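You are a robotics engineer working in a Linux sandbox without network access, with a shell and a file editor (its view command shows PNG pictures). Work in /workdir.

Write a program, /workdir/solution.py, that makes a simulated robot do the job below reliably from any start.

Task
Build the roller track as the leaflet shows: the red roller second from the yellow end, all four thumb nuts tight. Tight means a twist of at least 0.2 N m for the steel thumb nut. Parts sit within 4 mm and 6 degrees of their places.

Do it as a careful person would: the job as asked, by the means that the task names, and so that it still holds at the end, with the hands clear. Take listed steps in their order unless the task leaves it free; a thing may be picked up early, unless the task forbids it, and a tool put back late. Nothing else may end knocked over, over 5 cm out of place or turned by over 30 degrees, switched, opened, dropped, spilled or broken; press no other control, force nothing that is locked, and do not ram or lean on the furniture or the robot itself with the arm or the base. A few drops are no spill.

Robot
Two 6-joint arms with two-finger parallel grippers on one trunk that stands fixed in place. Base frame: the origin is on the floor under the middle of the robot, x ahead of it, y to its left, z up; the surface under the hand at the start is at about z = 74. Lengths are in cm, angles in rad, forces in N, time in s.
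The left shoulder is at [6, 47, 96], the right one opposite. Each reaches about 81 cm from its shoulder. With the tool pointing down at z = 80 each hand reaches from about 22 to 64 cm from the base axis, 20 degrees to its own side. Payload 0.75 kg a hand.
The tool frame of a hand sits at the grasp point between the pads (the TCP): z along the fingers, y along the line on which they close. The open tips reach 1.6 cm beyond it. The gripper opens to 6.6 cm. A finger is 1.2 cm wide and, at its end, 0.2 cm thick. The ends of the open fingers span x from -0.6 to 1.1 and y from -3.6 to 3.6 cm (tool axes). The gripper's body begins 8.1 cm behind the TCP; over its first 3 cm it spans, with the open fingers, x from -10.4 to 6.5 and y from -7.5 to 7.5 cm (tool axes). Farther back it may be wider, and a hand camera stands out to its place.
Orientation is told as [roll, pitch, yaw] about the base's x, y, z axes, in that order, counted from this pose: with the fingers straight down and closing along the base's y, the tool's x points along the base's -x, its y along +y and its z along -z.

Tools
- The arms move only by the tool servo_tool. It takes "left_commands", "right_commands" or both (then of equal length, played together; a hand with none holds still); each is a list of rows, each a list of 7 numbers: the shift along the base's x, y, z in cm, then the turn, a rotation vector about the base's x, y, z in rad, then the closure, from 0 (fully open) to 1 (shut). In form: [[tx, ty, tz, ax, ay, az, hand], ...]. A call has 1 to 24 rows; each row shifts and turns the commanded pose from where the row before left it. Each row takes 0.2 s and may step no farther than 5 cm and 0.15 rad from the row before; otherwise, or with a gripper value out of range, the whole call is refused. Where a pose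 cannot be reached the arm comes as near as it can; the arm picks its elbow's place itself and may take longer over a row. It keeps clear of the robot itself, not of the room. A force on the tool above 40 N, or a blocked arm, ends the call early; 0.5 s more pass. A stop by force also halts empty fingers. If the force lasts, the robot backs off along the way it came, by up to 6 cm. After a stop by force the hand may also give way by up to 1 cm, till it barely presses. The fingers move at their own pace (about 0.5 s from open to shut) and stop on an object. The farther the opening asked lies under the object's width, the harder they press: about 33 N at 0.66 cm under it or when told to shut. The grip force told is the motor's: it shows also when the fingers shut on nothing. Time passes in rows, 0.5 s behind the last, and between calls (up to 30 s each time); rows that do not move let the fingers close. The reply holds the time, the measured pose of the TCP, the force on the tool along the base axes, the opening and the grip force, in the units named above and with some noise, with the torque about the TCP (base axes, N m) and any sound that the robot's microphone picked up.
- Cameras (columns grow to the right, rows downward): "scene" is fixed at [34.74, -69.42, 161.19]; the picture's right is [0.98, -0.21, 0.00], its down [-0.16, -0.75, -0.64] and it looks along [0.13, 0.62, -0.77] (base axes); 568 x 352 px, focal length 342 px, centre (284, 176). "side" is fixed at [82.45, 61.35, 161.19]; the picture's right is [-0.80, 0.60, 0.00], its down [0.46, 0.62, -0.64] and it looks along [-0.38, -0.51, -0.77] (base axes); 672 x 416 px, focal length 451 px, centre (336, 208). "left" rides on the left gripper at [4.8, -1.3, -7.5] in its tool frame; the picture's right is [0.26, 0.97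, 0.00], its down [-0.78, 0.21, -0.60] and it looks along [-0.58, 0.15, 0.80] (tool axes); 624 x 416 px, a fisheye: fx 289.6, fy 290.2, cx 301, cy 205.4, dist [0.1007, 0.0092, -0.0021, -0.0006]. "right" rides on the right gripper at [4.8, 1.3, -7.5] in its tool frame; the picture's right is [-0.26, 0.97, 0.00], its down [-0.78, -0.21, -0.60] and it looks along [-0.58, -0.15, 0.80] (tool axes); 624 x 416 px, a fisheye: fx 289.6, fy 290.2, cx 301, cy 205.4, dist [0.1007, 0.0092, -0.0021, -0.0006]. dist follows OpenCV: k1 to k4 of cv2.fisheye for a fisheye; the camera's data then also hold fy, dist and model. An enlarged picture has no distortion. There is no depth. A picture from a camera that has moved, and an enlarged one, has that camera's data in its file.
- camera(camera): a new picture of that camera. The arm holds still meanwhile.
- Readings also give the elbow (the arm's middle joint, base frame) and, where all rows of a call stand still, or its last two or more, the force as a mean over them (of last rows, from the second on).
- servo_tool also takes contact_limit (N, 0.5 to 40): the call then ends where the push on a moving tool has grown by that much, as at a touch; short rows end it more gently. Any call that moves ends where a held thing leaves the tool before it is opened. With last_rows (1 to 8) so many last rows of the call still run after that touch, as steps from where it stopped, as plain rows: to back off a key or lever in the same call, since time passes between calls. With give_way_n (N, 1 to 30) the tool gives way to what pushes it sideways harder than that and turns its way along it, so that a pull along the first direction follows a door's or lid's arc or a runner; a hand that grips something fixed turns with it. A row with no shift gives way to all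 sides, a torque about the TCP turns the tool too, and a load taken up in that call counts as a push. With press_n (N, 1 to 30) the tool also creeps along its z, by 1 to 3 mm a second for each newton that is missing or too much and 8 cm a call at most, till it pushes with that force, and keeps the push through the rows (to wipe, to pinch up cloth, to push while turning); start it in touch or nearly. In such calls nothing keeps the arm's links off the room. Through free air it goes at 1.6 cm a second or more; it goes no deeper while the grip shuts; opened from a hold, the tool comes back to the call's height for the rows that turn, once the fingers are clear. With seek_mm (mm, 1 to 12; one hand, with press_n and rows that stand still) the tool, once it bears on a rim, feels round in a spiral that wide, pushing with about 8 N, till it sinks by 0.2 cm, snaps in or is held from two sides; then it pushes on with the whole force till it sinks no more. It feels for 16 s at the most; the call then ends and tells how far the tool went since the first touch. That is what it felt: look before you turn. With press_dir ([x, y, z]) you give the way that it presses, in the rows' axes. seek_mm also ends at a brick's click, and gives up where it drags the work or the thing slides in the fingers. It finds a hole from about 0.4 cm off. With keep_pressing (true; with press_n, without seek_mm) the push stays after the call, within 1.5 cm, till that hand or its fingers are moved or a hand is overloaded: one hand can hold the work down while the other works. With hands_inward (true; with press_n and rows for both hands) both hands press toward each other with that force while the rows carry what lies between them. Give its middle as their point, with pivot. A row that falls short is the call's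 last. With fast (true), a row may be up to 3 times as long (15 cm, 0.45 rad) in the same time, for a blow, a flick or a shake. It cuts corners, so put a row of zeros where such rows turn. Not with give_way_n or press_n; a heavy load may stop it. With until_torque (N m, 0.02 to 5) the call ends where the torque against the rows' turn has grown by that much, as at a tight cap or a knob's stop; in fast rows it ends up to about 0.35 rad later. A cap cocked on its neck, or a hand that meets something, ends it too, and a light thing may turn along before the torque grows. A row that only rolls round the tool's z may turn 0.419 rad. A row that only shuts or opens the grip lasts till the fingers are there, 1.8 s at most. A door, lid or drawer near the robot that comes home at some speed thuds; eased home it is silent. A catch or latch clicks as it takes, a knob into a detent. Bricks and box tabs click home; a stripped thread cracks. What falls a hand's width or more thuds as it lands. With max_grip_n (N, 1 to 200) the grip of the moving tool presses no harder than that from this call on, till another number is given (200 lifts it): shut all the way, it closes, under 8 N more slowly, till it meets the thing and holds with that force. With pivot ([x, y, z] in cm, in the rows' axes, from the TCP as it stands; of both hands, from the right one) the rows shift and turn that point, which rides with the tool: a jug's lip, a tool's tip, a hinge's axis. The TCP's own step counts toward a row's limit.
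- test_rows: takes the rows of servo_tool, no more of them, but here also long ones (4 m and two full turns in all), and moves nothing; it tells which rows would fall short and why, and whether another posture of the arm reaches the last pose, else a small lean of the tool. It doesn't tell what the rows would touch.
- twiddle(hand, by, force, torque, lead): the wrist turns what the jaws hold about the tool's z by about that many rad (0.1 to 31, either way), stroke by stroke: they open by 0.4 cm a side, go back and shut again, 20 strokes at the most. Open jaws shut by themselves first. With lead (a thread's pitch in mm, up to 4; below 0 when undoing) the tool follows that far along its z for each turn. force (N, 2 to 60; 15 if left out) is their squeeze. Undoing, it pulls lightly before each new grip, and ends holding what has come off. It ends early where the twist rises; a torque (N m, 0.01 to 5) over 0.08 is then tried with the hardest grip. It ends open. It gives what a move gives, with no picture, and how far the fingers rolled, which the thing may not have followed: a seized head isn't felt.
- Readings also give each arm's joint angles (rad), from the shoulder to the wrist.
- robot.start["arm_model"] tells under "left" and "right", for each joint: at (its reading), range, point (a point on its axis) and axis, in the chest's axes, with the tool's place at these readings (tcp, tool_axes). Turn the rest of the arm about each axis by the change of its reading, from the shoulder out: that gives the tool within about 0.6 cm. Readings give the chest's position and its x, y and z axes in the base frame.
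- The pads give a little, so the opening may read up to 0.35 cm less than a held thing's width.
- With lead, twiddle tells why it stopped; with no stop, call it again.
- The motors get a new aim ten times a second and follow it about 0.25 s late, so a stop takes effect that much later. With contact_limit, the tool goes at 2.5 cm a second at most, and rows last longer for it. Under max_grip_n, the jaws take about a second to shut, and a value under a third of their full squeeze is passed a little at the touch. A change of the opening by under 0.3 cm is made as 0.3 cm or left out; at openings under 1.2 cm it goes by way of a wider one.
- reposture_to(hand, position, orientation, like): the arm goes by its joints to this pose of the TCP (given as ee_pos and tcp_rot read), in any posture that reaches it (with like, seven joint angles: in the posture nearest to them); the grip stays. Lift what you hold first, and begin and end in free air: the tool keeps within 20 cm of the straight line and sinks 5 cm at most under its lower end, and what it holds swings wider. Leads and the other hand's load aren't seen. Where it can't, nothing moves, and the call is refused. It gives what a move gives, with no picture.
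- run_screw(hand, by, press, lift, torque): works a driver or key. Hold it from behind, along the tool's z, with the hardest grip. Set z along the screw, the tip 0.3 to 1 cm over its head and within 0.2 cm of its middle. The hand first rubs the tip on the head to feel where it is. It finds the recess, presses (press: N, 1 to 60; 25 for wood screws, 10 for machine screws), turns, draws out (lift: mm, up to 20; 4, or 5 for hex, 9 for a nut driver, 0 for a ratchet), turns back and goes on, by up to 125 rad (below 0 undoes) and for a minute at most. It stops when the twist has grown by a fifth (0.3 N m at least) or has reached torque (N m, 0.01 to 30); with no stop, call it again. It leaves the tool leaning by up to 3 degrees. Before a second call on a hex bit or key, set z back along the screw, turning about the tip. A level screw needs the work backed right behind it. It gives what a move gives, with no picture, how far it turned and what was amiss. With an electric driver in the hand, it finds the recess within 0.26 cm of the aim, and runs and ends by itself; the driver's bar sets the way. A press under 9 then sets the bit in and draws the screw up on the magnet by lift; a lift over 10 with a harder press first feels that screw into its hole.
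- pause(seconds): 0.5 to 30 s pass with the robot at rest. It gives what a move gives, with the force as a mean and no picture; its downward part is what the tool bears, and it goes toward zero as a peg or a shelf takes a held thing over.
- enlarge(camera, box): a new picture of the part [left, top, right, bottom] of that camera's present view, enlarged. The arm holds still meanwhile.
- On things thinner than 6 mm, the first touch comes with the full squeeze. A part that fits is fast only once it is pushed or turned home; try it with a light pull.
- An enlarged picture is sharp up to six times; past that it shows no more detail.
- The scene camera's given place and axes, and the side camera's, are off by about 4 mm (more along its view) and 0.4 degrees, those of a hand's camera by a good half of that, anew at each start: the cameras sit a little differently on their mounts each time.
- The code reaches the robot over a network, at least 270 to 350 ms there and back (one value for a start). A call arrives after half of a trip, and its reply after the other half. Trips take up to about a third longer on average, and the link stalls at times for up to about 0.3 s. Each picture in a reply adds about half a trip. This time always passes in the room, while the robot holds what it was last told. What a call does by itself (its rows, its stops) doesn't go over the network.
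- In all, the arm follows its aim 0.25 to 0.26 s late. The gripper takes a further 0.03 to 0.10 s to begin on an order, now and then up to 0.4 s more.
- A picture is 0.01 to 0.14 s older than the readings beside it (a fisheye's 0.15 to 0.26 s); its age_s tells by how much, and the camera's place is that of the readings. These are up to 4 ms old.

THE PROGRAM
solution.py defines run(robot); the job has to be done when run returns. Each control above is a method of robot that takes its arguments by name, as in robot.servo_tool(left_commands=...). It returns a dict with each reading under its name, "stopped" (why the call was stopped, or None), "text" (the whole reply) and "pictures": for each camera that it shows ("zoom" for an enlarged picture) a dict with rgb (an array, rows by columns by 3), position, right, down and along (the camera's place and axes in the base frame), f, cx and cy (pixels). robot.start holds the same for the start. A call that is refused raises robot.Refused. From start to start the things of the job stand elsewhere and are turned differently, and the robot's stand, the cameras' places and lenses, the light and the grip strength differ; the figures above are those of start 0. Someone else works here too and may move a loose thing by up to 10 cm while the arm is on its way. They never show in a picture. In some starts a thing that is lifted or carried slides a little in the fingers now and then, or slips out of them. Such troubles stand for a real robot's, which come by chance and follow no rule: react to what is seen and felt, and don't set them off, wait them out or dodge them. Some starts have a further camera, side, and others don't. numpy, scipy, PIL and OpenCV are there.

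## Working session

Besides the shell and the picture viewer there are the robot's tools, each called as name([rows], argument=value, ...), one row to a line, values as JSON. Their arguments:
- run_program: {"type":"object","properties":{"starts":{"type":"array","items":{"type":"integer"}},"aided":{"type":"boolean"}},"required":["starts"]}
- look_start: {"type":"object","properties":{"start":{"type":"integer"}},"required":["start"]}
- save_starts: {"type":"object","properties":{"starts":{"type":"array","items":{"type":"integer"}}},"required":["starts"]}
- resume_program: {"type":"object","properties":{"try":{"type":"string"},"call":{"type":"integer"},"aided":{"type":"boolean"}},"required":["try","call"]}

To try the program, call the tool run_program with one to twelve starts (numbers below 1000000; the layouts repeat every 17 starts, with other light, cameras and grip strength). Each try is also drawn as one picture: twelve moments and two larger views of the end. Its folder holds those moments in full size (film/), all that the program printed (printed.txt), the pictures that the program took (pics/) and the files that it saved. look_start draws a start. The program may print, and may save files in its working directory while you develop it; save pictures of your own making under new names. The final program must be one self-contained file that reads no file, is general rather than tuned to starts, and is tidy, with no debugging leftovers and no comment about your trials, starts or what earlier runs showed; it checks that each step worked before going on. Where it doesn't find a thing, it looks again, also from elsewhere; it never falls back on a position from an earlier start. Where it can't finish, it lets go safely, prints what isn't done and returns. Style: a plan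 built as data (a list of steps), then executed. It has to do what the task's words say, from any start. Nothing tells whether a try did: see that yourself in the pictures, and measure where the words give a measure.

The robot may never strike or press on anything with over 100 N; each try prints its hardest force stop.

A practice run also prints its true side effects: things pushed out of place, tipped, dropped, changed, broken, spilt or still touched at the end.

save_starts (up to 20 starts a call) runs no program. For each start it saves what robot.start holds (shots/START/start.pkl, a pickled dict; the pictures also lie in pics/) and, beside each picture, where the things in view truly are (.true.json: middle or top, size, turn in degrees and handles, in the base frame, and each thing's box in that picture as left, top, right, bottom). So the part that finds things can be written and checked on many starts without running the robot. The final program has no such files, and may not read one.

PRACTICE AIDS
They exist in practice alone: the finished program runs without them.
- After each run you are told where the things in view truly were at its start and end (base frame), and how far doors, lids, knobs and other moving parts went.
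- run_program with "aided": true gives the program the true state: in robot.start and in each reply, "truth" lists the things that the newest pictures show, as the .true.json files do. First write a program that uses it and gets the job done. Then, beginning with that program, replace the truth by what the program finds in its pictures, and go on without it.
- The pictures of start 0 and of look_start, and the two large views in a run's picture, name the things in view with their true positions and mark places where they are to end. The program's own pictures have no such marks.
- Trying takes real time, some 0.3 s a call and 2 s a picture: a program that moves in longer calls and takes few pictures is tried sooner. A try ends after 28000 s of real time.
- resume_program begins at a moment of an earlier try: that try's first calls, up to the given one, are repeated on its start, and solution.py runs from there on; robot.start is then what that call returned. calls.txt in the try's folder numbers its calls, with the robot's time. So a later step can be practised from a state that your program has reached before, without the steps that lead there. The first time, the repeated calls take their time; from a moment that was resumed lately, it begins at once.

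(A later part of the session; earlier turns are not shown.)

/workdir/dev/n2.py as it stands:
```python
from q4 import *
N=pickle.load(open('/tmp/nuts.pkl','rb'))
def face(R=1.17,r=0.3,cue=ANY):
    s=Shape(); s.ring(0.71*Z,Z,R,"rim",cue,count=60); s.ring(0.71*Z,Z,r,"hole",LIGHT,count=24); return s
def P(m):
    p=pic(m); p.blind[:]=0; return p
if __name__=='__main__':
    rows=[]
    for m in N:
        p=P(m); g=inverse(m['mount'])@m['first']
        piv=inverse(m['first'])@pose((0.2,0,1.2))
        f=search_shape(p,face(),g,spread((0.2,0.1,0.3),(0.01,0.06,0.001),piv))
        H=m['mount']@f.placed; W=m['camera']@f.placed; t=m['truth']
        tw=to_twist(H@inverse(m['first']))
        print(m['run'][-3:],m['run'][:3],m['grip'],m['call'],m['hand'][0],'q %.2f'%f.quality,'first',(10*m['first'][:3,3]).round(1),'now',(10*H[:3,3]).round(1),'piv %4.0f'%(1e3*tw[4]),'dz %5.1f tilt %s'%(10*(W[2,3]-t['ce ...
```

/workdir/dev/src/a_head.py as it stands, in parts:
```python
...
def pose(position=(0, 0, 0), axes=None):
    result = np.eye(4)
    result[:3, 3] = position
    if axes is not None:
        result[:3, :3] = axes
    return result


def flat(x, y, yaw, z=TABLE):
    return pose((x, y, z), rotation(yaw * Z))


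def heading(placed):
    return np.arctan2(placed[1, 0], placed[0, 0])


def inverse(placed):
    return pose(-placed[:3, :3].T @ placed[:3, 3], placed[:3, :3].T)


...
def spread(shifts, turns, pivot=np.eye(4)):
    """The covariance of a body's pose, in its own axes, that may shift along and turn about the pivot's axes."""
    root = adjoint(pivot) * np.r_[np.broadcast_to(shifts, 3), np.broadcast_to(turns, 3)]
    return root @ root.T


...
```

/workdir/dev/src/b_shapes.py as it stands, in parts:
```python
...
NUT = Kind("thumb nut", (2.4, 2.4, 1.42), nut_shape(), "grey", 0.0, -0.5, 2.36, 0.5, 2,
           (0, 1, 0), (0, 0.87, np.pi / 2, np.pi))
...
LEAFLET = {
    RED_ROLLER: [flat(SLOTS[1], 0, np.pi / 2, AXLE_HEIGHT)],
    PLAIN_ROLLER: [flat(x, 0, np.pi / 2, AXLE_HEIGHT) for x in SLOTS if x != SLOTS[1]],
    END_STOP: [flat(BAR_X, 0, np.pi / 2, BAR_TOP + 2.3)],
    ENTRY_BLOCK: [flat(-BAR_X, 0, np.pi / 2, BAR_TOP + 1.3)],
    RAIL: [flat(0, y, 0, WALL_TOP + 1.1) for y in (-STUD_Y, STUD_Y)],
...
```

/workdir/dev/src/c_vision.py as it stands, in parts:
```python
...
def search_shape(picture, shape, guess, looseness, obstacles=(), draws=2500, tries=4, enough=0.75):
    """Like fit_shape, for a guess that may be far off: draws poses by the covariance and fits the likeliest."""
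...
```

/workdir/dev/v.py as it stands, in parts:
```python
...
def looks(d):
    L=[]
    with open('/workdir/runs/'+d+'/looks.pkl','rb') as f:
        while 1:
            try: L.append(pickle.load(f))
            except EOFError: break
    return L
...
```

```bash
cd /workdir/dev; cat > n3.py <<'E'
from n2 import *
import re
FR={}
def trueframe(run,call):
    if run not in FR:
        FR[run]=[(m['call'],t) for m in looks(run) for t in m['truth'] or [] if t['name']=='track frame']
    return [t for c,t in FR[run] if c<=call][-1]
for m in N:
    t=m['truth']
    if not t or t['centre'][2]<82.0: continue
    p=P(m); g=inverse(m['mount'])@m['first']; piv=inverse(m['first'])@pose((0.2,0,1.2))
    f=search_shape(p,face(),g,spread((0.2,0.1,0.3),(0.01,0.06,0.001),piv))
    if f.quality<0.6: continue
    W=m['camera']@f.placed; seat=min(LEAFLET[NUT],key=lambda s:np.linalg.norm((m['frame']@s-W)[:2,3]))
    if np.linalg.norm((m['frame']@seat-W)[:2,3])>1.5 or t['centre'][2]>84: continue
    F=trueframe(m['run'],m['call']); Ft=flat(*F['centre'][:2],heading(m['frame']))
    bel=10*(W-m['frame']@seat)[:3,3]; tr=10*(np.array(t['centre'])-(Ft@seat)[:3,3])
    print(m['run'][-3:],m['call'],m['hand'][0],seat[:2,3],'bel',bel.round(1),'true',tr.round(1),'err',(bel-tr).round(1),'yaw %.1f %.1f'%(F['yaw'],np.degrees(heading(m['frame']))%180),t['tilt'])
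E
python n3.py | cut -c1-150
```

```text
201 530 l [-10.   -8.7] bel [-0.3 -0.8 15.2] true [-0.6 -0.8 14.9] err [0.3 0.  0.3] yaw -89.0 90.8 1
201 532 l [-10.   -8.7] bel [ 0.3 -0.1  6.6] true [-0.6  0.2  5.9] err [ 0.9 -0.3  0.7] yaw -89.0 90.8 0
201 603 l [-10.    8.7] bel [-0.4  0.1 15.2] true [-1.5  0.7 14.9] err [ 1.1 -0.6  0.3] yaw -89.0 90.9 1
201 605 l [-10.    8.7] bel [ 1.  -0.1  6.9] true [-0.5  0.7  5.9] err [ 1.4 -0.8  1. ] yaw -89.0 90.9 0
201 675 r [10.  -8.7] bel [-0.5  0.2 14.7] true [-0.4  0.2 13.9] err [-0.1  0.   0.8] yaw -89.0 90.8 0
201 678 r [10.  -8.7] bel [0.5 0.3 6.6] true [0.6 0.2 5.9] err [-0.1  0.1  0.7] yaw -89.0 90.8 0
201 739 r [10.   8.7] bel [ 0.7  0.9 15.1] true [ 0.6  1.8 13.9] err [ 0.1 -0.9  1.2] yaw -89.0 90.8 0
201 741 r [10.   8.7] bel [0.6 0.2 6.7] true [0.6 0.8 5.9] err [-0.  -0.6  0.8] yaw -89.0 90.8 0
203 568 l [-10.   -8.7] bel [-1.2  0.3 15.4] true [-0.   2.  15.9] err [-1.2 -1.7 -0.5] yaw -91.0 90.0 1
203 570 l [-10.   -8.7] bel [0.4 0.2 6.2] true [1.  1.  5.9] err [-0.6 -0.7  0.3] yaw -91.0 90.0 0
203 637 l [-10.    8.7] bel [-0.5  0.  14.1] true [ 1.1 -0.1 13.9] err [-1.6  0.1  0.2] yaw -91.0 90.1 0
203 639 l [-10.    8.7] bel [-0.1 -0.1  6.6] true [ 1.1 -1.1  5.9] err [-1.2  1.   0.7] yaw -91.0 90.1 0
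203 729 r [10.  -8.7] bel [-0.3 -0.5 16.5] true [-1.1 -1.  15.9] err [0.8 0.5 0.6] yaw -91.0 90.0 1
203 731 r [10.  -8.7] bel [-0.8 -0.2  6.7] true [-1.1  1.   5.9] err [ 0.2 -1.3  0.8] yaw -91.0 90.0 0
203 792 r [10.   8.7] bel [-0.2 -1.  14.1] true [-1.  -1.  14.9] err [ 0.8  0.  -0.8] yaw -91.0 90.0 1
203 794 r [10.   8.7] bel [-0.  -0.2  6.4] true [-1.   0.   5.9] err [ 0.9 -0.2  0.5] yaw -91.0 90.0 0
204 596 l [-10.   -8.7] bel [ 0.1 -0.1 14.9] true [-0.4 -0.5 14.9] err [ 0.5  0.4 -0. ] yaw -89.0 90.3 0
204 599 l [-10.   -8.7] bel [ 0.3 -0.4  6.4] true [-0.4 -0.5  5.9] err [0.7 0.1 0.5] yaw -89.0 90.3 0
204 670 l [-10.    8.7] bel [-0.1  0.1 16.2] true [-0.  -0.8 15.9] err [-0.   1.   0.3] yaw -89.0 90.6 1
204 683 l [-10.    8.7] bel [-0.2 -2.  15. ] true [-1.  -2.8 14.9] err [0.8 0.8 0.1] yaw -89.0 90.5 2
204 692 l [-10.    8.7] bel [ 1.8 -0.5 13.6] true [ 2.  -0.8 13.9] err [-0.2  0.3 -0.3] yaw -89.0 90.6 3
204 751 l [-10.    8.7] bel [ 0.5 -1.  14.8] true [-0.1 -1.8 14.9] err [ 0.6  0.8 -0.1] yaw -89.0 90.5 1
204 756 l [-10.    8.7] bel [0.2 0.3 6. ] true [-0.1  0.2  5.9] err [0.3 0.1 0.1] yaw -89.0 90.5 0
204 824 r [10.  -8.7] bel [ 0.5  0.6 15. ] true [ 1.2 -0.3 14.9] err [-0.6  0.9  0.1] yaw -89.0 90.5 1
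204 826 r [10.  -8.7] bel [0.1 1.  6.5] true [ 0.2 -0.3  5.9] err [-0.1  1.3  0.6] yaw -89.0 90.5 0
204 891 r [10.   8.7] bel [-0.3 -0.3 15.1] true [ 0.2  0.3 14.9] err [-0.5 -0.6  0.2] yaw -89.0 90.5 1
204 893 r [10.   8.7] bel [ 0.3 -0.   6.5] true [0.2 0.3 5.9] err [ 0.1 -0.3  0.6] yaw -89.0 90.5 0
307 769 l [-10.   -8.7] bel [ 0.5 -0.9 14. ] true [ 0.5 -0.6 13.9] err [ 0.  -0.4  0.1] yaw -90.0 90.3 2
307 777 l [-10.   -8.7] bel [ 0.3 -0.2  6.2] true [-0.5  0.4  5.9] err [ 0.8 -0.6  0.3] yaw -90.0 90.3 0
307 781 l [-10.   -8.7] bel [ 2.5 -3.5 12.7] true [ 1.3 -2.7 11.9] err [ 1.2 -0.8  0.8] yaw -90.0 90.2 5
307 846 l [-10.   -8.7] bel [ 0.5 -1.6 15.2] true [-0.6 -1.6 14.9] err [1.1 0.  0.3] yaw -90.0 90.2 1
307 850 l [-10.   -8.7] bel [0.5 0.2 6.2] true [-0.6  0.4  5.9] err [ 1.1 -0.2  0.3] yaw -90.0 90.2 0
307 855 l [-10.   -8.7] bel [ 2.4 -2.  11.6] true [ 1.4 -2.7 11.9] err [ 1.   0.7 -0.3] yaw -90.0 90.2 3
307 911 l [-10.   -8.7] bel [ 0.5 -1.1 12.3] true [-0.7 -0.8 11.9] err [ 1.2 -0.3  0.4] yaw -90.0 90.2 2
307 916 l [-10.   -8.7] bel [ 0.6 -0.2  5.8] true [-0.7  0.2  5.9] err [ 1.4 -0.5 -0.1] yaw -90.0 90.2 0
309 605 r [-10.   -8.7] bel [ 3.4  2.2 13. ] true [ 3.9  1.8 12.9] err [-0.5  0.4  0.1] yaw 89.0 89.5 4
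309 733 r [-10.   -8.7] bel [ 0.2 -0.3 15.7] true [ 0.6 -0.5 14.9] err [-0.4  0.2  0.8] yaw 89.0 89.7 1
309 738 r [-10.   -8.7] bel [-0.9 -0.   7. ] true [-0.4 -0.5  5.9] err [-0.4  0.5  1.1] yaw 89.0 89.7 0
309 797 r [-10.    8.7] bel [ 0.1 -0.3 15.8] true [ 0.5 -0.4 14.9] err [-0.4  0.1  0.9] yaw 89.0 89.7 1
309 801 r [-10.    8.7] bel [-0.3  0.4  6.8] true [-0.5  0.6  5.9] err [ 0.2 -0.2  0.9] yaw 89.0 89.7 0
309 869 l [10.  -8.7] bel [ 0.  0. 14.] true [ 0.3  1.6 12.9] err [-0.3 -1.6  1.1] yaw 90.0 89.6 1
309 873 l [10.  -8.7] bel [-0.3 -1.   7.3] true [0.3 0.6 5.9] err [-0.6 -1.6  1.4] yaw 90.0 89.6 0
309 942 l [10.   8.7] bel [-0.9  0.4 15.3] true [-0.3  0.7 13.9] err [-0.6 -0.3  1.4] yaw 90.0 89.8 0
309 946 l [10.   8.7] bel [-1.2 -0.5  7.1] true [-0.3 -0.3  5.9] err [-0.9 -0.2  1.2] yaw 90.0 89.8 0
311 518 l [-10.   -8.7] bel [ 0.5 -0.4 16.8] true [ 0.3  0.5 16.9] err [ 0.2 -1.  -0.1] yaw -91.0 89.0 1
311 522 l [-10.   -8.7] bel [ 0.6 -0.4  6.4] true [0.3 0.5 5.9] err [ 0.3 -1.   0.5] yaw -91.0 89.0 0
311 586 l [-10.    8.7] bel [ 0.3 -0.3 14.4] true [ 0.3 -1.5 13.9] err [-0.   1.2  0.5] yaw -91.0 89.0 2
311 590 l [-10.    8.7] bel [1.1 0.1 6.7] true [ 0.3 -0.5  5.9] err [0.8 0.6 0.8] yaw -91.0 89.0 0
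311 670 r [10.  -8.7] bel [ 2.1  3.8 11.6] true [ 0.7  2.5 11.9] err [ 1.4  1.3 -0.3] yaw -91.0 89.0 2
311 802 r [10.  -8.7] bel [ 1.9  3.3 12. ] true [ 0.6  2.6 11.9] err [1.3 0.7 0.1] yaw -91.0 89.1 5
311 880 r [10.  -8.7] bel [ 1.6  1.4 16.6] true [-0.5  1.6 15.9] err [ 2.  -0.2  0.7] yaw -91.0 89.1 1
311 884 r [10.  -8.7] bel [0.9 0.5 6.5] true [-0.5 -0.4  5.9] err [1.4 0.8 0.6] yaw -91.0 89.1 0
311 951 r [10.   8.7] bel [ 0.6  1.1 14.1] true [-1.1  0.6 13.9] err [1.8 0.5 0.2] yaw -91.0 88.9 1
311 954 r [10.   8.7] bel [ 0.9  1.7 12.1] true [-1.1  1.6 11.9] err [2.  0.2 0.2] yaw -91.0 88.9 1
311 1015 r [10.   8.7] bel [ 0.7  0.8 17. ] true [-0.8  0.5 16.9] err [1.4 0.3 0.1] yaw -93.0 87.6 2
311 1022 r [10.   8.7] bel [ 1.2  1.2 15.6] true [ 0.2  1.5 14.9] err [ 1.  -0.3  0.7] yaw -93.0 87.6 2
311 1030 r [10.   8.7] bel [1.1 0.4 6.1] true [-0.8  0.5  5.9] err [ 1.9 -0.2  0.2] yaw -93.0 87.6 0
312 590 l [-10.   -8.7] bel [ 1.4 -0.2 14.8] true [ 2.1  1.1 14.9] err [-0.8 -1.3 -0.1] yaw -90.0 90.1 2
312 592 l [-10.   -8.7] bel [ 0.6 -1.5 12.8] true [ 1.1  0.1 11.9] err [-0.5 -1.6  0.9] yaw -90.0 90.1 3
312 599 l [-10.   -8.7] bel [ 0.8 -0.7  6. ] true [0.1 1.1 5.9] err [ 0.7 -1.8  0.1] yaw -90.0 90.1 0
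312 662 l [-10.    8.7] bel [ 0.9 -1.  16.3] true [ 2.3 -0.2 15.9] err [-1.4 -0.8  0.4] yaw -90.0 90.1 1
312 667 l [-10.    8.7] bel [ 0.1 -1.   7.1] true [ 1.3 -0.2  5.9] err [-1.2 -0.8  1.2] yaw -90.0 90.1 0
312 738 r [10.  -8.7] bel [ 2.2  2.2 12.3] true [ 2.6  2.4 11.9] err [-0.4 -0.2  0.4] yaw -90.0 90.2 5
312 762 r [10.  -8.7] bel [ 5.4  6.2 11.1] true [ 5.4  6.6 10.9] err [ 0.1 -0.4  0.2] yaw -90.0 90.4 7
312 823 r [10.  -8.7] bel [ 1.8  2.1 12.5] true [ 0.6  1.4 11.9] err [1.3 0.7 0.6] yaw -90.0 90.3 4
312 827 r [10.  -8.7] bel [-0.   1.5  5.2] true [-1.4  0.4  5.9] err [ 1.4  1.1 -0.7] yaw -90.0 90.3 0
312 865 r [10.  -8.7] bel [-0.7 -0.   6.9] true [-0.8  0.7  5.9] err [ 0.  -0.7  1. ] yaw -90.0 90.4 0
312 903 r [10.  -8.7] bel [-0.9  0.4  6.5] true [-0.7  0.6  5.9] err [-0.2 -0.2  0.6] yaw -90.0 90.4 0
312 941 r [10.  -8.7] bel [-0.7  0.   7.1] true [-1.3  0.1  5.9] err [ 0.6 -0.1  1.2] yaw -90.0 90.7 0
313 583 l [-10.   -8.7] bel [ 1.5 -1.2 13.7] true [ 2.4  0.3 12.9] err [-1.  -1.5  0.8] yaw -89.0 90.8 1
313 588 l [-10.   -8.7] bel [-0.2 -1.   6.7] true [0.4 0.3 5.9] err [-0.6 -1.3  0.8] yaw -89.0 90.8 0
313 593 l [-10.   -8.7] bel [ 2.6 -2.9 12.3] true [ 3.4 -1.8 11.9] err [-0.8 -1.2  0.4] yaw -89.0 90.8 1
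313 641 l [-10.   -8.7] bel [ 0.9 -0.2 15.8] true [ 1.3  1.1 14.9] err [-0.4 -1.4  0.9] yaw -89.0 90.7 2
313 645 l [-10.   -8.7] bel [-0.3 -1.3  6.6] true [0.3 0.1 5.9] err [-0.6 -1.5  0.7] yaw -89.0 90.7 0
313 753 l [-10.    8.7] bel [ 0.  -0.1 13.4] true [ 0.3  0.9 12.9] err [-0.3 -1.   0.5] yaw -89.0 90.7 2
313 757 l [-10.    8.7] bel [-0.1 -0.7  6.7] true [ 0.3 -0.1  5.9] err [-0.4 -0.6  0.8] yaw -89.0 90.7 0
313 867 r [10.  -8.7] bel [ 0.   0.5 14.4] true [ 0.7  0.1 13.9] err [-0.7  0.4  0.5] yaw -89.0 90.7 1
313 871 r [10.  -8.7] bel [-0.6 -0.1  6.6] true [-0.3  0.1  5.9] err [-0.3 -0.2  0.7] yaw -89.0 90.7 0
313 959 r [10.   8.7] bel [ 2.4  0.4 14.1] true [ 1.7 -0.2 13.9] err [0.7 0.6 0.2] yaw -89.0 90.8 4
313 1110 r [10.   8.7] bel [ 1.  -0.  14.4] true [ 0.5 -0.3 13.9] err [0.5 0.3 0.5] yaw -89.0 90.9 0
313 1114 r [10.   8.7] bel [-0.5 -0.6  6.3] true [-0.5 -0.3  5.9] err [-0.  -0.2  0.4] yaw -89.0 90.9 0
314 512 l [-10.   -8.7] bel [ 2.  -2.7 12. ] true [ 1.1 -2.9 11.9] err [0.9 0.2 0.1] yaw -90.0 90.0 3
314 520 l [-10.   -8.7] bel [ 1.3 -0.2  6.2] true [0.1 0.1 5.9] err [ 1.2 -0.3  0.3] yaw -90.0 90.0 0
314 603 l [-10.    8.7] bel [ 1.1 -1.  15.1] true [ 0.4 -1.3 13.9] err [0.8 0.3 1.2] yaw -90.0 90.2 2
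314 613 l [-10.    8.7] bel [ 1.7 -0.7 12.6] true [ 1.2 -2.  11.9] err [0.5 1.3 0.7] yaw -89.0 90.7 4
314 728 l [-10.    8.7] bel [-0.  -0.9 15. ] true [-0.4 -1.4 13.9] err [0.3 0.5 1.1] yaw -89.0 90.9 1
314 732 l [-10.    8.7] bel [0.8 0.1 6.8] true [ 0.6 -0.4  5.9] err [0.2 0.5 0.9] yaw -89.0 90.9 0
315 580 l [-10.   -8.7] bel [ 2.6 -2.5 12.3] true [ 0.2 -3.9 11.9] err [2.4 1.3 0.4] yaw -89.0 90.1 4
315 666 l [-10.    8.7] bel [ 2.9 -1.2 12.6] true [ 1.3 -0.3 11.9] err [ 1.5 -0.9  0.7] yaw -89.0 90.2 6
315 711 l [-10.    8.7] bel [0.6 0.3 7.2] true [-1.6  1.   5.9] err [ 2.2 -0.7  1.3] yaw -85.0 94.1 0
315 753 l [-10.    8.7] bel [-0.2  0.5  7.2] true [-2.6  1.8  5.9] err [ 2.4 -1.3  1.3] yaw -83.0 95.7 0
315 795 l [-10.    8.7] bel [0.  0.4 7.2] true [-1.3  0.6  5.9] err [ 1.4 -0.2  1.3] yaw -83.0 95.9 0
315 797 l [-10.    8.7] bel [-13.6   4.3  21.9] true [-7.3  2.6 17.9] err [-6.2  1.6  4. ] yaw -83.0 95.9 6
315 837 l [-10.    8.7] bel [-0.2  0.4  7.3] true [-1.8  1.9  5.9] err [ 1.6 -1.6  1.4] yaw -83.0 95.6 0
316 520 l [-10.   -8.7] bel [ 0.9 -2.7 12.3] true [-0.1 -4.1 11.9] err [1.  1.4 0.4] yaw -90.0 90.0 2
316 581 l [-10.   -8.7] bel [ 1.  -0.6 11.7] true [-0.2 -1.2 10.9] err [1.2 0.6 0.8] yaw -90.0 89.9 2
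316 586 l [-10.   -8.7] bel [ 0.9 -0.4  6.5] true [-0.2 -1.2  5.9] err [1.1 0.8 0.6] yaw -90.0 89.9 0
316 692 l [-10.    8.7] bel [ 0.8 -0.6 15.4] true [-0.1 -1.  13.9] err [0.8 0.4 1.5] yaw -90.0 90.0 1
316 696 l [-10.    8.7] bel [1.1 0.3 7. ] true [-0.1  0.   5.9] err [1.2 0.3 1.1] yaw -90.0 90.0 0
316 766 r [10.  -8.7] bel [ 1.9  1.5 12.1] true [ 2.   0.  11.9] err [-0.1  1.5  0.2] yaw -90.0 90.0 3
316 771 r [10.  -8.7] bel [0.2 1.2 5.8] true [1.  0.  5.9] err [-0.8  1.2 -0.1] yaw -90.0 90.0 0
316 851 r [10.   8.7] bel [ 1.4  2.7 12.3] true [ 1.9  2.9 11.9] err [-0.5 -0.2  0.4] yaw -90.0 90.1 5
316 1006 r [10.   8.7] bel [-1.  -0.5 15.8] true [-2.1 -1.  15.9] err [ 1.1  0.5 -0.1] yaw -90.0 90.0 2
316 1009 r [10.   8.7] bel [ 0.8  2.  12.5] true [-0.1  2.  11.9] err [0.9 0.1 0.6] yaw -90.0 90.0 3
316 1015 r [10.   8.7] bel [1.4 1.1 6.3] true [-0.1 -0.   5.9] err [1.4 1.1 0.4] yaw -90.0 90.0 0
317 663 l [-10.   -8.7] bel [ 0.9 -1.7 12.1] true [ 2.7 -0.3 11.9] err [-1.8 -1.4  0.2] yaw -91.0 89.8 4
317 668 l [-10.   -8.7] bel [ 0.2 -0.9  6. ] true [1.7 0.7 5.9] err [-1.5 -1.6  0.1] yaw -91.0 89.8 0
317 740 l [-10.    8.7] bel [ 1.3  0.3 15. ] true [ 2.8  0.2 13.9] err [-1.5  0.1  1.1] yaw -90.0 89.9 1
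317 745 l [-10.    8.7] bel [-1.1 -0.3  7.1] true [-0.2  0.2  6.9] err [-0.9 -0.5  0.2] yaw -90.0 89.9 0
317 830 r [10.  -8.7] bel [ 2.1  3.2 12.7] true [ 1.   4.  11.9] err [ 1.1 -0.8  0.8] yaw -90.0 90.0 5
317 932 r [10.  -8.7] bel [ 1.1  2.  12.7] true [ 0.8  3.2 11.9] err [ 0.3 -1.2  0.8] yaw -90.0 90.1 3
317 1069 r [10.  -8.7] bel [ 1.2  0.8 12.4] true [ 0.8  2.1 11.9] err [ 0.4 -1.4  0.5] yaw -90.0 90.1 4
317 1143 r [10.  -8.7] bel [ 1.5  1.2 12.5] true [-0.2  2.2 11.9] err [ 1.7 -1.   0.6] yaw -90.0 90.1 3
317 1150 r [10.  -8.7] bel [0.  0.  6.3] true [-1.2  1.2  5.9] err [ 1.2 -1.1  0.4] yaw -90.0 90.1 0
317 1215 r [10.   8.7] bel [ 0.7  0.6 17. ] true [-1.   0.  14.9] err [1.7 0.6 2.1] yaw -90.0 90.0 0
317 1220 r [10.   8.7] bel [ 0.  -0.6  6.5] true [-1.   0.   5.9] err [ 1.  -0.7  0.6] yaw -90.0 90.0 0
318 501 l [-10.   -8.7] bel [ 2.4 -1.8 13.7] true [ 3.1 -2.  11.9] err [-0.7  0.3  1.8] yaw -89.0 90.6 2
318 578 l [-10.   -8.7] bel [-0.8  1.7 10.3] true [-0.6  0.3 13.9] err [-0.2  1.4 -3.6] yaw -90.0 90.2 167
318 582 l [-10.   -8.7] bel [0.4 0.4 1.9] true [ 0.4 -0.7  4.9] err [ 0.  1. -3.] yaw -90.0 90.2 167
```

```bash
cd /workdir/runs; awk '$1>=665 && $1<=758' 017_start204/report.txt | grep -E "insert|held|pressed|TROUBLE" | cut -c1-150; echo; awk '$1>=470 && $1<=490' 021_start313/report.txt | cut -c1-200
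```

```text
 665 1135.9   held thumb nut q 0.87 n 46 [ 0.2  0.1 -0.5 -0.1 12.4  0.1] [0.2 0.  1.2]
 670 1141.4   held thumb nut q 0.87 n 45 [ 0.2 -0.1 -0.4  0.4  9.8 -0.1] [0.2 0.  1.1]
 671 1143.2    insert thumb nut -0.2 0.15 0.89 [ 2.1 -1.3] [ 2.1 27.5  9.1  0.6 -4.5 -0.6]
 672 1148.2    insert thumb nut -0.2 0.25 0.89 [ 2.4 -1.7] [ 0.1 -2.8 13.4 -1.8 -6.3  3.6]
 673 1153.2    insert thumb nut -0.2 0.35 0.88 [ 3.  -1.9] [-1.5 -1.6 10.5 -1.6 -0.4 10. ]
 674 1158.2    insert thumb nut -0.2 None 0.87 [ 3.2 -1.4] [ 0.9  2.   3.4 -0.1  6.1  9.3]
 676 1159.8   held thumb nut q 0.80 n 45 [ 0.1 -0.1 -0.3  0.3 10.  -0.1] [0.2 0.  1.1]
 683 1167.4   held thumb nut q 0.87 n 45 [ 0.2 -0.  -0.4  0.3  9.7 -0.1] [0.3 0.  1.1]
 684 1169.1    insert thumb nut -0.2 0.15 0.95 [-0.3 -1.2] [-3.3 31.8  2.9  1.  -8.1 -1.4]
 685 1174.1    insert thumb nut -0.2 0.25 0.94 [ 1.1 -1.7] [-3.8  0.3  9.4 -0.1 -7.9  5.4]
 686 1179.1    insert thumb nut -0.2 0.35 0.94 [ 1.5 -1.5] [-1.5  4.   2.1  0.7  1.1  9. ]
 687 1184.2    insert thumb nut -0.2 None 0.95 [ 2.2 -1.4] [-1.2  0.7  8.8  2.7 -4.   4. ]
 689 1185.9   held thumb nut q 0.87 n 45 [ 0.  -0.  -0.1  0.1  8.6 -0.1] [0.3 0.  1. ]
 692 1189.3   held thumb nut q 0.91 n 45 [ 0.1 -0.  -0.3 -0.   7.2 -0. ] [0.3 0.  1. ]
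 693 1191.0    insert thumb nut -0.2 0.15 0.87 [ 1.8 -1. ] [ -1.4  25.5  12.5   3.3 -10.4   0.8]
 694 1196.1    insert thumb nut -0.2 0.25 0.83 [ 2.6 -1.5] [-1.  -5.3 16.5  3.4 -9.5  2. ]
 695 1201.1    insert thumb nut -0.2 0.35 0.76 [ 2.5 -1.6] [ -0.4  -8.9  21.1   0.8 -13.8   7.1]
 696 1206.1    insert thumb nut -0.2 None 0.56 [ 0.7 -0.6] [ -2.9 -11.   18.5  -0.2 -19.4   5.2]
 696 1206.1 TROUBLE mount thumb nut 2 the thumb nut does not go in
 698 1210.3   held thumb nut q 0.95 n 44 [ -1.2  -0.1  -1.1  -2.3 253.1   0.3] [0.4 0.  0.8]
 742 1271.8   held thumb nut q 0.87 n 47 [-0.   0.3 -0.8 -0.1  4.3  0.1] [0.1 0.  1.3]
 744 1276.0   held thumb nut q 0.89 n 46 [ 0.   0.  -0.1  0.2  4.6  0. ] [0.1 0.  1.3]
 751 1283.4   held thumb nut q 0.87 n 46 [ 0.  -0.1 -0.1  0.2  1.3 -0. ] [0.1 0.  1.3]
 752 1285.1    insert thumb nut -0.2 0.15 0.8 [ 1.9 -1.4] [-1.7 23.8 14.1 -2.3 -9.3  4.3]
 753 1290.2    insert thumb nut -0.2 0.25 0.79 [ 2.  -1.4] [-2.9  2.4  1.   1.6  4.7  6.4]
 754 1295.2    insert thumb nut -0.2 0.35 0.63 [ 0.3 -0.3] [ -2.1  -3.9   7.9   3.2 -10.7   3.9]
 755 1300.2    insert thumb nut -0.2 None 0.25 [-0.1  0.3] [ -2.  -10.7   7.8   3.9  -9.9   7.7]
 756 1300.2   held thumb nut q 1.00 n 47 [ 0.1  0.2 -0.2  0.2 12.9  0.1] [0.1 0.  1.3]
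 756 1300.2    pressed 0.09 0.015

 470  773.8   held rail q 0.81 n 53 [ 0.7  0.1 -0.3 -2.7  5.3  0.4] [-6.   0.   1.3]
 470  773.8    carry 28 [78.2 78.9 79.5 79.5 79.5 79.5 79.5 79.5 79.  79.  79.  80.9 82.9 84.3 86.3 86.3 86.3 86.3 86.4 86.4 86.4 86.4 86.4 85.7 86.2 86.4 86.4 86.4]
 473  782.3   held rail q 0.82 n 55 [-0.8  0.1 -0.2  1.6 -5.6  0.7] [-6.   0.   1.2]
 473  782.3   frame right q 0.80 n 205 [-0.5  0.2 -0.2 -0.3  1.5 -1.6]
 478  787.2   held rail q 0.75 n 53 [-0.   0.1 -0.2  0.1 -2.5 -0.8] [-6.   0.   1.2]
 479  789.1    insert rail 2.6 0.2 0.75 [1.3 2.9] [-2.2 24.  13.2  2.  -6.7 -3.5]
 480  794.1    insert rail 2.6 0.28 0.29 [ 0.9 -0. ] [ 5.1 12.7  4.8 -0.8  0.2 -2.2]
 481  796.0    insert rail -0.2 0.2 1.32 [2.2 1.4] [  5.2  36.9  14.   -3.3 -24.4  -0.9]
 482  801.0    insert rail -0.2 0.28 1.19 [1.8 2.1] [  4.7  29.6   9.2   2.3 -12.6  -7.3]
 483  806.0    insert rail -0.2 0.35 1.19 [1.8 1.9] [ 9.3 29.2  6.   0.8  7.3 -2.3]
 484  811.1    insert rail -0.2 0.42 1.11 [1.6 1.8] [ 8.7 19.5 22.6  0.8 -5.  -5.8]
 485  816.1    insert rail -0.2 None 1.18 [1.  1.3] [ 9.7 22.2 17.1  6.1 11.  -8.6]
 485  816.1    carry 5 [86.4 86.4 86.4 86.3 86.3]
 486  818.5 NOTE stops so far: 1, the hardest at 40 N | stopped in row 6 (right hand): the force on the tool passed its limit at 40 N (the readings are from after the stop); the commanded pose is now 
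 486  818.5 TROUBLE mount rail 1 a move was stopped: stopped in row 6 (right hand): the force on the tool passed its limit at 40 N (the readings are from after the stop); the commanded pose is now the
 486  818.5 STEP free the hands
 486  818.5    carry 27 [86.7 86.7 86.7 86.2 85.6 86.6 86.6 86.6 86.6 86.3 86.3 86.3 86.3 85.6 83.6 82.9 80.9 79.  79.  79.5 79.5 79.5 79.5 79.5 79.5 78.8 78.1]
 487  824.1 NOTE stops so far: 1, the hardest at 40 N
 488  826.6 NOTE stops so far: 1, the hardest at 40 N
 489  826.6   held rail q 0.74 n 57 [  3.6  -0.8  -2.4   1.  -73.1  23.4] [-5.8 -0.2  0.5]
 490  828.2 NOTE stops so far: 1, the hardest at 40 N
```

```bash
cd /workdir/runs; for k in "red roller\|plain roller" "end stop" "entry block" "rail"; do echo "== $k"; for d in 021_start3*; do echo -n "${d:9}: "; grep -E "insert|pressed|STEP|TROUBLE" $d/report.txt | awk -v k="$k" 'BEGIN{gsub(/\\/,"",k)} /STEP/{on=($0 ~ "mount (" k ")"); if(on)printf " |"} /insert/{if(on){for(i=1;i<=NF;i++) if($i ~ /^\[/){printf " %s",$(i-1); break}}} /pressed/{if(on)printf " (%s)",$4} /TROUBLE/{if(on)printf " T"}'; echo; done; done
```

```text
== red roller\|plain roller
307:  | 0.62 0.49 0.48 0.35 0.48 0.41 (0.52) 0.01 0.08 (0.07) | 0.25 0.21 (0.10) | 0.38 0.29 (0.10) | 0.3 0.34 (0.24) | -0.17 0.29 (0.12) | -0.14 0.34 (0.16)
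308: 
309:  | 0.06 0.32 (0.15) | -0.16 0.31 (0.16) | 0.39 0.36 (0.24) | T | -0.03 0.23 (0.02) | 0.19 0.32 (0.17) | 0.07 0.37 (0.17)
310: 
311:  | 0.42 0.78 0.32 (0.23) | 0.17 0.29 (0.18) | 0.32 0.51 0.16 (0.39) | -0.09 0.28 (0.19) | -0.2 0.3 (0.11) | -0.18 0.29 (0.11)
312:  | -0.22 0.26 (0.13) | -0.06 0.29 (0.15) | 0.57 0.48 0.41 0.72 0.56 0.56 0.48 0.4 (0.22) | 0.21 0.26 (0.10) | 0.48 0.03 0.35 (0.21) | 0.07 0.31 (0.22)
313:  | -0.02 0.37 (0.13) | -0.06 0.24 (0.09) | -0.2 0.26 (0.11) | 0.51 0.11 0.31 (0.18) | -0.22 0.26 (0.16) | -0.01 0.29 (0.14)
314:  | 0.44 0.55 0.48 0.33 (0.25) | -0.04 0.26 (0.14) | -0.15 0.27 (0.14) | 0.22 0.29 (0.18) | 0.37 0.32 (0.21) | 0.04 0.34 (0.15)
315:  | 0.01 0.27 (0.12) | 0.05 0.26 (0.19) | 0.22 0.27 (0.10) | 0.35 0.33 (0.23) | -0.1 0.26 (0.12) | -0.11 0.31 (0.14)
316:  | 0.13 0.22 (0.02) | -0.21 0.26 (0.13) | T | -0.16 0.3 (0.12) | 0.33 0.43 (0.18) | -0.18 0.28 (0.16) | -0.1 0.29 (0.14)
317:  | 0.58 0.6 0.43 0.76 0.59 0.59 0.57 0.6 -0.22 0.28 (0.15) | 0.09 0.33 (0.16) | -0.15 0.31 (0.18) | 0.55 0.37 0.58 0.47 0.37 (0.26) | -0.04 0.28 (0.17) | -0.03 0.3 (0.24)
318:  | 0.68 0.73 0.57 0.43 0.77 0.31 (0.39) | 0.14 0.31 (0.16) | 0.1 0.32 (0.19) | -0.17 0.26 (0.10) | -0.08 0.35 (0.16) | -0.03 0.37 (0.22)
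== end stop
307:  | 0.03 0.22 (0.02)
308: 
309:  | -0.07 0.28 (0.11)
310: 
311:  | -0.26 0.23 (0.03)
312:  | 0.6 -0.01 0.28 (0.10)
313:  | 0.46 -0.05 0.18 (0.04)
314:  | 0.08 0.18 (0.05)
315:  | 0.13 0.16 (0.13)
316:  | 0.54 0.22 0.2 (0.07)
317:  | -0.11 0.24 (0.05)
318:  | 0.67 0.14 0.32 (0.14)
== entry block
307:  | 0.93 0.18 0.42 (0.24)
308: 
309:  | -0.0 0.34 (0.19)
310: 
311:  | 0.66 0.11 0.22 (0.16)
312:  | 0.05 0.2 (0.16)
313:  | 0.02 0.34 (0.07)
314:  | 0.83 0.85 0.17 0.33 (0.08)
315:  | 0.02 0.26 (0.18)
316:  | 0.14 0.28 (0.27) | T | T | T | T | T
317:  | 0.16 0.31 (0.11)
318:  | -0.02 0.12 (0.04)
== rail
307:  | -0.06 0.13 (0.19) | -0.05 0.31 (0.16)
308: 
309:  | -0.39 0.29 (0.17) | 0.79 0.22 0.32 (0.18)
310: 
311:  | 0.01 0.21 (0.11) | -0.52 0.23 (0.09)
312:  | 0.74 0.18 0.18 (0.15) | 0.51 -0.13 0.33 (0.46) 0.17 0.37 (0.20)
313:  | 0.75 0.29 1.32 1.19 1.19 1.11 1.18 T | 0.52 -0.28 0.15 (0.02) | -0.07 0.26 (0.14)
314:  | 0.13 0.23 (0.06) | 0.05 0.16 (0.08)
315:  | -0.07 0.26 (0.11) | -0.34 0.11 (0.09)
316:  | -0.14 0.2 (0.13) | 0.64 0.42 0.56 0.5 0.46 0.5 0.52 -0.13 0.26 (0.17)
317:  | 0.14 0.27 (0.23) | 0.75 -0.1 0.22 (0.25)
318:  | -0.28 0.23 (0.13) | -0.16 0.28 (0.10)awk: warning: escape sequence `\|' treated as plain `|'
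awk: warning: escape sequence `\|' treated as plain `|'
awk: warning: escape sequence `\|' treated as plain `|'
awk: warning: escape sequence `\|' treated as plain `|'
awk: warning: escape sequence `\|' treated as plain `|'
awk: warning: escape sequence `\|' treated as plain `|'
awk: warning: escape sequence `\|' treated as plain `|'
awk: warning: escape sequence `\|' treated as plain `|'
awk: warning: escape sequence `\|' treated as plain `|'
awk: warning: escape sequence `\|' treated as plain `|'
awk: warning: escape sequence `\|' treated as plain `|'
awk: warning: escape sequence `\|' treated as plain `|'
```

```bash
cd /workdir/runs; for d in 017_start20* 020_start20* 021_start3*; do awk -v d=$d '/TAKE/{n++; t=$0} /   carry/{c=$4} /NOTE.*left the tool|NOTE.*held thing|slipped/{print d, "take#" n, "rows", c, substr($0,1,110), "|", substr(t,13,90)}' $d/report.txt; done | grep -v TROUBLE | cut -c1-260; echo; for d in 021_start3*; do echo $d $(grep -c TAKE $d/report.txt) $(grep TAKE $d/report.txt | grep -vc mounting) $(tail -1 $d/report.txt | cut -c1-12); done
```

```text
017_start202 take#8 rows   180  326.2 NOTE heard: thud | stopped in row 9 (left hand): the held thing left the tool; the commanded pose  | TAKE thumb nut left 0.00 [33.1 -0.  74.8] to [43.5 24.  74.7] 
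021_start308 take#8 rows 25  194  331.1 NOTE stopped in row 11 (left hand): the held thing left the tool; the commanded pose is now the me | TAKE thumb nut left 0.00 [33.5  0.7 74.7] to [31.5 33.  74.7] 
021_start309 take#7 rows 22  172  309.7 NOTE stopped in row 7 (right hand): the held thing left the tool; the commanded pose is now the me | TAKE thumb nut right 0.00 [ 38.4 -27.4  74.7] to [34.5  0.  74.7] 
021_start309 take#13 rows 22  378  651.7 NOTE stopped in row 5 (right hand): the held thing left the tool; the commanded pose is now the me | TAKE plain roller right 0.10 [ 55.6 -23.2  75.8] to [34.  -2.6 78.2] mounting
021_start312 take#23 rows 6  828 1523.1 NOTE stopped in row 12 (right hand): the held thing left the tool; the commanded pose is now the m | TAKE thumb nut right 0.00 [ 50.3 -44.8  74.7] to [29.9 -9.9 82.3] mounting
021_start312 take#24 rows 5  866 1580.7 NOTE stopped in row 11 (right hand): the held thing left the tool; the commanded pose is now the m | TAKE thumb nut right 0.00 [ 29.9 -10.1  82.3] to [ 29.9 -10.1  82.3] mounting
021_start312 take#25 rows 6  904 1638.8 NOTE stopped in row 12 (right hand): the held thing left the tool; the commanded pose is now the m | TAKE thumb nut right 0.00 [ 29.9 -10.1  82.3] to [ 29.9 -10.1  82.3] mounting
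021_start315 take#3 rows 31  130  248.9 NOTE stops so far: 1, the hardest at 40 N | stopped in row 13 (left hand): the held thing left the | TAKE rail left 0.02 [37.  -1.3 75.1] to [45.  46.5 75.1] 
021_start315 take#22 rows 2  714 1244.3 NOTE stops so far: 2, the hardest at 40 N | stopped in row 3 (left hand): the held thing left the  | TAKE thumb nut left 0.01 [41.4 11.4 82.3] to [41.3 11.4 82.3] mounting
021_start315 take#23 rows 2  756 1305.7 NOTE stops so far: 2, the hardest at 40 N | stopped in row 3 (left hand): the held thing left the  | TAKE thumb nut left 0.00 [40.6 11.8 82.3] to [40.5 11.8 82.3] mounting
021_start315 take#24 rows 2  798 1366.6 NOTE stops so far: 2, the hardest at 40 N | stopped in row 3 (left hand): the held thing left the  | TAKE thumb nut left 0.00 [40.5 11.9 82.3] to [40.5 11.9 82.3] mounting
021_start315 take#25 rows 5  838 1422.6 NOTE stops so far: 2, the hardest at 40 N | stopped in row 6 (left hand): the held thing left the  | TAKE thumb nut left 0.00 [40.5 11.9 82.3] to [40.5 11.8 82.3] mounting
021_start316 take#9 rows 29  262  470.0 NOTE stopped in row 9 (right hand): the held thing left the tool; the commanded pose is now the me | TAKE plain roller right 0.06 [ 51.3 -35.1  76. ] to [33.5 -5.5 78.2] mounting
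021_start317 take#1 rows 38   48   94.3 NOTE stopped in row 7 (right hand): the held thing left the tool; the commanded pose is now the me | TAKE rail right 0.02 [32.2  7.9 75.1] to [ 51.  -40.5  75.1] 
021_start317 take#7 rows 14  228  403.4 NOTE stopped in row 7 (right hand): the held thing left the tool; the commanded pose is now the me | TAKE thumb nut right 0.00 [ 46.6 -15.9  74.7] to [33.   1.5 74.7] 
021_start317 take#25 rows 19  888 1594.0 NOTE stopped in row 6 (right hand): the held thing left the tool; the commanded pose is now the me | TAKE thumb nut right 0.00 [ 47.8 -28.8  74.7] to [ 30.3 -10.   82.3] mounting

021_start307 27 14 1057 1763.4
021_start308 10 10 399 653.3
021_start309 26 9 1015 1972.6
021_start310 8 8 566 921.3
021_start311 27 9 1117 2147.7
021_start312 26 9 945 1702.7
021_start313 25 7 1243 2330.0
021_start314 22 8 873 1440.0
021_start315 25 9 841 1428.5
021_start316 32 15 1455 2808.7
021_start317 30 11 1292 2477.1
021_start318 20 8 1750 4415.5
```

```bash
cd /workdir/runs; for d in 021_start3*; do echo == $d; grep TROUBLE $d/report.txt | cut -c1-135 | head -8; done
```

```text
== 021_start307
 188  333.6 TROUBLE lay each thumb nut ready the thumb nut is not seen in the hand
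 241  427.7 TROUBLE lay each thumb nut ready the thumb nut is not seen in the hand
 292  518.5 TROUBLE lay each thumb nut ready the thumb nut is not seen in the hand
 385  677.0 TROUBLE lay each thumb nut ready the thumb nut is not seen in the hand
 796 1369.5 TROUBLE mount thumb nut 1 the thumb nut does not go in
 861 1466.0 TROUBLE mount thumb nut 1 the thumb nut is not seen in the hand
 925 1565.2 TROUBLE tighten thumb nut 1 a call was refused: the rows must be a list of 1 to 24 entries
 958 1614.5 TROUBLE tighten thumb nut 1 a call was refused: the rows must be a list of 1 to 24 entries
== 021_start308
 194  331.1 TROUBLE lay each thumb nut ready a move was stopped: stopped in row 11 (left hand): the held thing left the tool; the comma
 263  442.0 TROUBLE lay each plain roller ready the plain roller cannot be brought within reach
 293  483.6 TROUBLE lay each plain roller ready the plain roller cannot be brought within reach
 320  527.6 TROUBLE lay each plain roller ready the plain roller cannot be brought within reach
 347  571.9 TROUBLE lay each plain roller ready the plain roller cannot be brought within reach
 399  653.3 TROUBLE lay each plain roller ready the plain roller cannot be brought within reach
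== 021_start309
 172  309.7 TROUBLE lay each thumb nut ready a move was stopped: stopped in row 7 (right hand): the held thing left the tool; the comma
 378  651.7 TROUBLE mount plain roller 3 a move was stopped: stopped in row 5 (right hand): the held thing left the tool; the commanded
 624 1052.3 TROUBLE mount thumb nut 1 the thumb nut is not seen in the hand
 627 1060.2 TROUBLE free the hands the thumb nut is not seen in the hand
== 021_start310
  37   68.4 TROUBLE find a way for the frame there is no room to draw the frame nearer
  65  111.6 TROUBLE find a way for the frame there is no room to draw the frame nearer
 306  501.7 TROUBLE draw the frame nearer not found: end stop
 358  586.0 TROUBLE find the frame and the parts not found: end stop
 410  668.0 TROUBLE find the frame and the parts not found: end stop
 462  750.3 TROUBLE find the frame and the parts not found: end stop
 514  835.4 TROUBLE find the frame and the parts not found: end stop
 566  921.3 TROUBLE find the frame and the parts not found: end stop
== 021_start311
 694 1246.6 TROUBLE mount thumb nut 3 the thumb nut is not seen in the hand
 696 1251.2 TROUBLE free the hands the thumb nut is not seen in the hand
 831 1549.9 TROUBLE mount thumb nut 3 the thumb nut does not go in
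 834 1557.8 TROUBLE free the hands a move was stopped: stopped in row 5 (right hand): the force on the tool passed its limit at 48 N (t
 961 1820.3 TROUBLE mount thumb nut 4 the frame is not where it was
== 021_start312
 189  333.6 TROUBLE lay each thumb nut ready the thumb nut is not seen in the hand
 770 1432.7 TROUBLE mount thumb nut 3 the thumb nut does not go in
 828 1523.1 TROUBLE mount thumb nut 3 a move was stopped: stopped in row 12 (right hand): the held thing left the tool; the commanded p
 866 1580.7 TROUBLE mount thumb nut 3 a move was stopped: stopped in row 11 (right hand): the held thing left the tool; the commanded p
 904 1638.8 TROUBLE mount thumb nut 3 a move was stopped: stopped in row 12 (right hand): the held thing left the tool; the commanded p
 942 1696.7 TROUBLE mount thumb nut 3 a move was stopped: stopped in row 11 (right hand): the force on the tool passed its limit at 40 
== 021_start313
 181  319.0 TROUBLE lay each plain roller ready the plain roller cannot be brought within reach
 486  818.5 TROUBLE mount rail 1 a move was stopped: stopped in row 6 (right hand): the force on the tool passed its limit at 40 N (the
 597  991.5 TROUBLE mount thumb nut 1 the thumb nut is not seen in the hand
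 599  996.8 TROUBLE free the hands the thumb nut is not seen in the hand
 974 1781.7 TROUBLE mount thumb nut 4 the thumb nut is not seen in the hand
 976 1786.6 TROUBLE free the hands the thumb nut is not seen in the hand
== 021_start314
 628 1089.6 TROUBLE mount thumb nut 2 the thumb nut does not go in
 679 1159.7 TROUBLE mount thumb nut 2 the thumb nut is not where it was
 682 1163.8 TROUBLE find the frame and the parts a call was refused: it found no way there; nothing moved
 685 1167.5 TROUBLE find the frame and the parts a call was refused: it found no way there; nothing moved
 741 1249.5 TROUBLE tighten thumb nut 2 a call was refused: the rows must be a list of 1 to 24 entries
 774 1297.5 TROUBLE tighten thumb nut 2 a call was refused: the rows must be a list of 1 to 24 entries
 807 1345.3 TROUBLE tighten thumb nut 2 a call was refused: the rows must be a list of 1 to 24 entries
 840 1393.0 TROUBLE tighten thumb nut 2 a call was refused: the rows must be a list of 1 to 24 entries
== 021_start315
  62  131.2 TROUBLE lay each rail ready something is in the way of the rail
  70  147.0 TROUBLE free the hands a move was stopped: stopped in row 1 (right hand): the force on the tool passed its limit at 40 N (t
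 130  248.9 TROUBLE lay each rail ready a move was stopped: stopped in row 13 (left hand): the held thing left the tool; the commanded 
 673 1181.9 TROUBLE mount thumb nut 2 the frame is not where it was
 674 1184.3 TROUBLE free the hands a move was stopped: stopped in row 4 (left hand): the force on the tool passed its limit at 40 N (th
 713 1241.6 TROUBLE mount thumb nut 2 the frame is not where it was
 714 1244.3 TROUBLE free the hands a move was stopped: stopped in row 3 (left hand): the held thing left the tool; the commanded pose i
 755 1302.9 TROUBLE mount thumb nut 2 the frame is not where it was
== 021_start316
 262  470.0 TROUBLE mount plain roller 2 a move was stopped: stopped in row 9 (right hand): the held thing left the tool; the commanded
 537  927.9 TROUBLE mount thumb nut 1 the thumb nut is not seen in the hand
 539  933.8 TROUBLE free the hands the thumb nut is not seen in the hand
 877 1680.5 TROUBLE mount thumb nut 4 the thumb nut is not seen in the hand
 880 1689.8 TROUBLE free the hands the thumb nut is not seen in the hand
1102 2179.2 TROUBLE check the track the entry block is not in its place
1174 2309.9 TROUBLE mount entry block 1 the grip on the entry block failed
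1249 2442.4 TROUBLE mount entry block 1 the grip on the entry block failed
== 021_start317
  48   94.3 TROUBLE lay each rail ready a move was stopped: stopped in row 7 (right hand): the held thing left the tool; the commanded 
 101  197.0 TROUBLE lay each rail ready something is in the way of the rail
 228  403.4 TROUBLE lay each thumb nut ready a move was stopped: stopped in row 7 (right hand): the held thing left the tool; the comma
 847 1530.3 TROUBLE mount thumb nut 3 the thumb nut is not seen in the hand
 849 1535.0 TROUBLE free the hands the thumb nut is not seen in the hand
 888 1594.0 TROUBLE mount thumb nut 3 a move was stopped: stopped in row 6 (right hand): the held thing left the tool; the commanded po
 956 1727.6 TROUBLE mount thumb nut 3 the thumb nut does not go in
 961 1738.0 TROUBLE free the hands something is in the way of the thumb nut
== 021_start318
 526  901.5 TROUBLE mount thumb nut 1 the thumb nut does not go in
 536  917.6 TROUBLE free the hands something is in the way of the thumb nut
 539  922.8 TROUBLE free the hands a move was stopped: stopped in row 10 (left hand): the force on the tool passed its limit at 40 N (t
 794 1635.0 TROUBLE tighten thumb nut 1 the thumb nut does not get tight
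1027 2336.0 TROUBLE tighten thumb nut 1 the thumb nut does not get tight
1260 3034.6 TROUBLE tighten thumb nut 1 the thumb nut does not get tight
1500 3723.2 TROUBLE tighten thumb nut 1 the thumb nut does not get tight
1747 4409.5 TROUBLE tighten thumb nut 1 the thumb nut does not get tight
```

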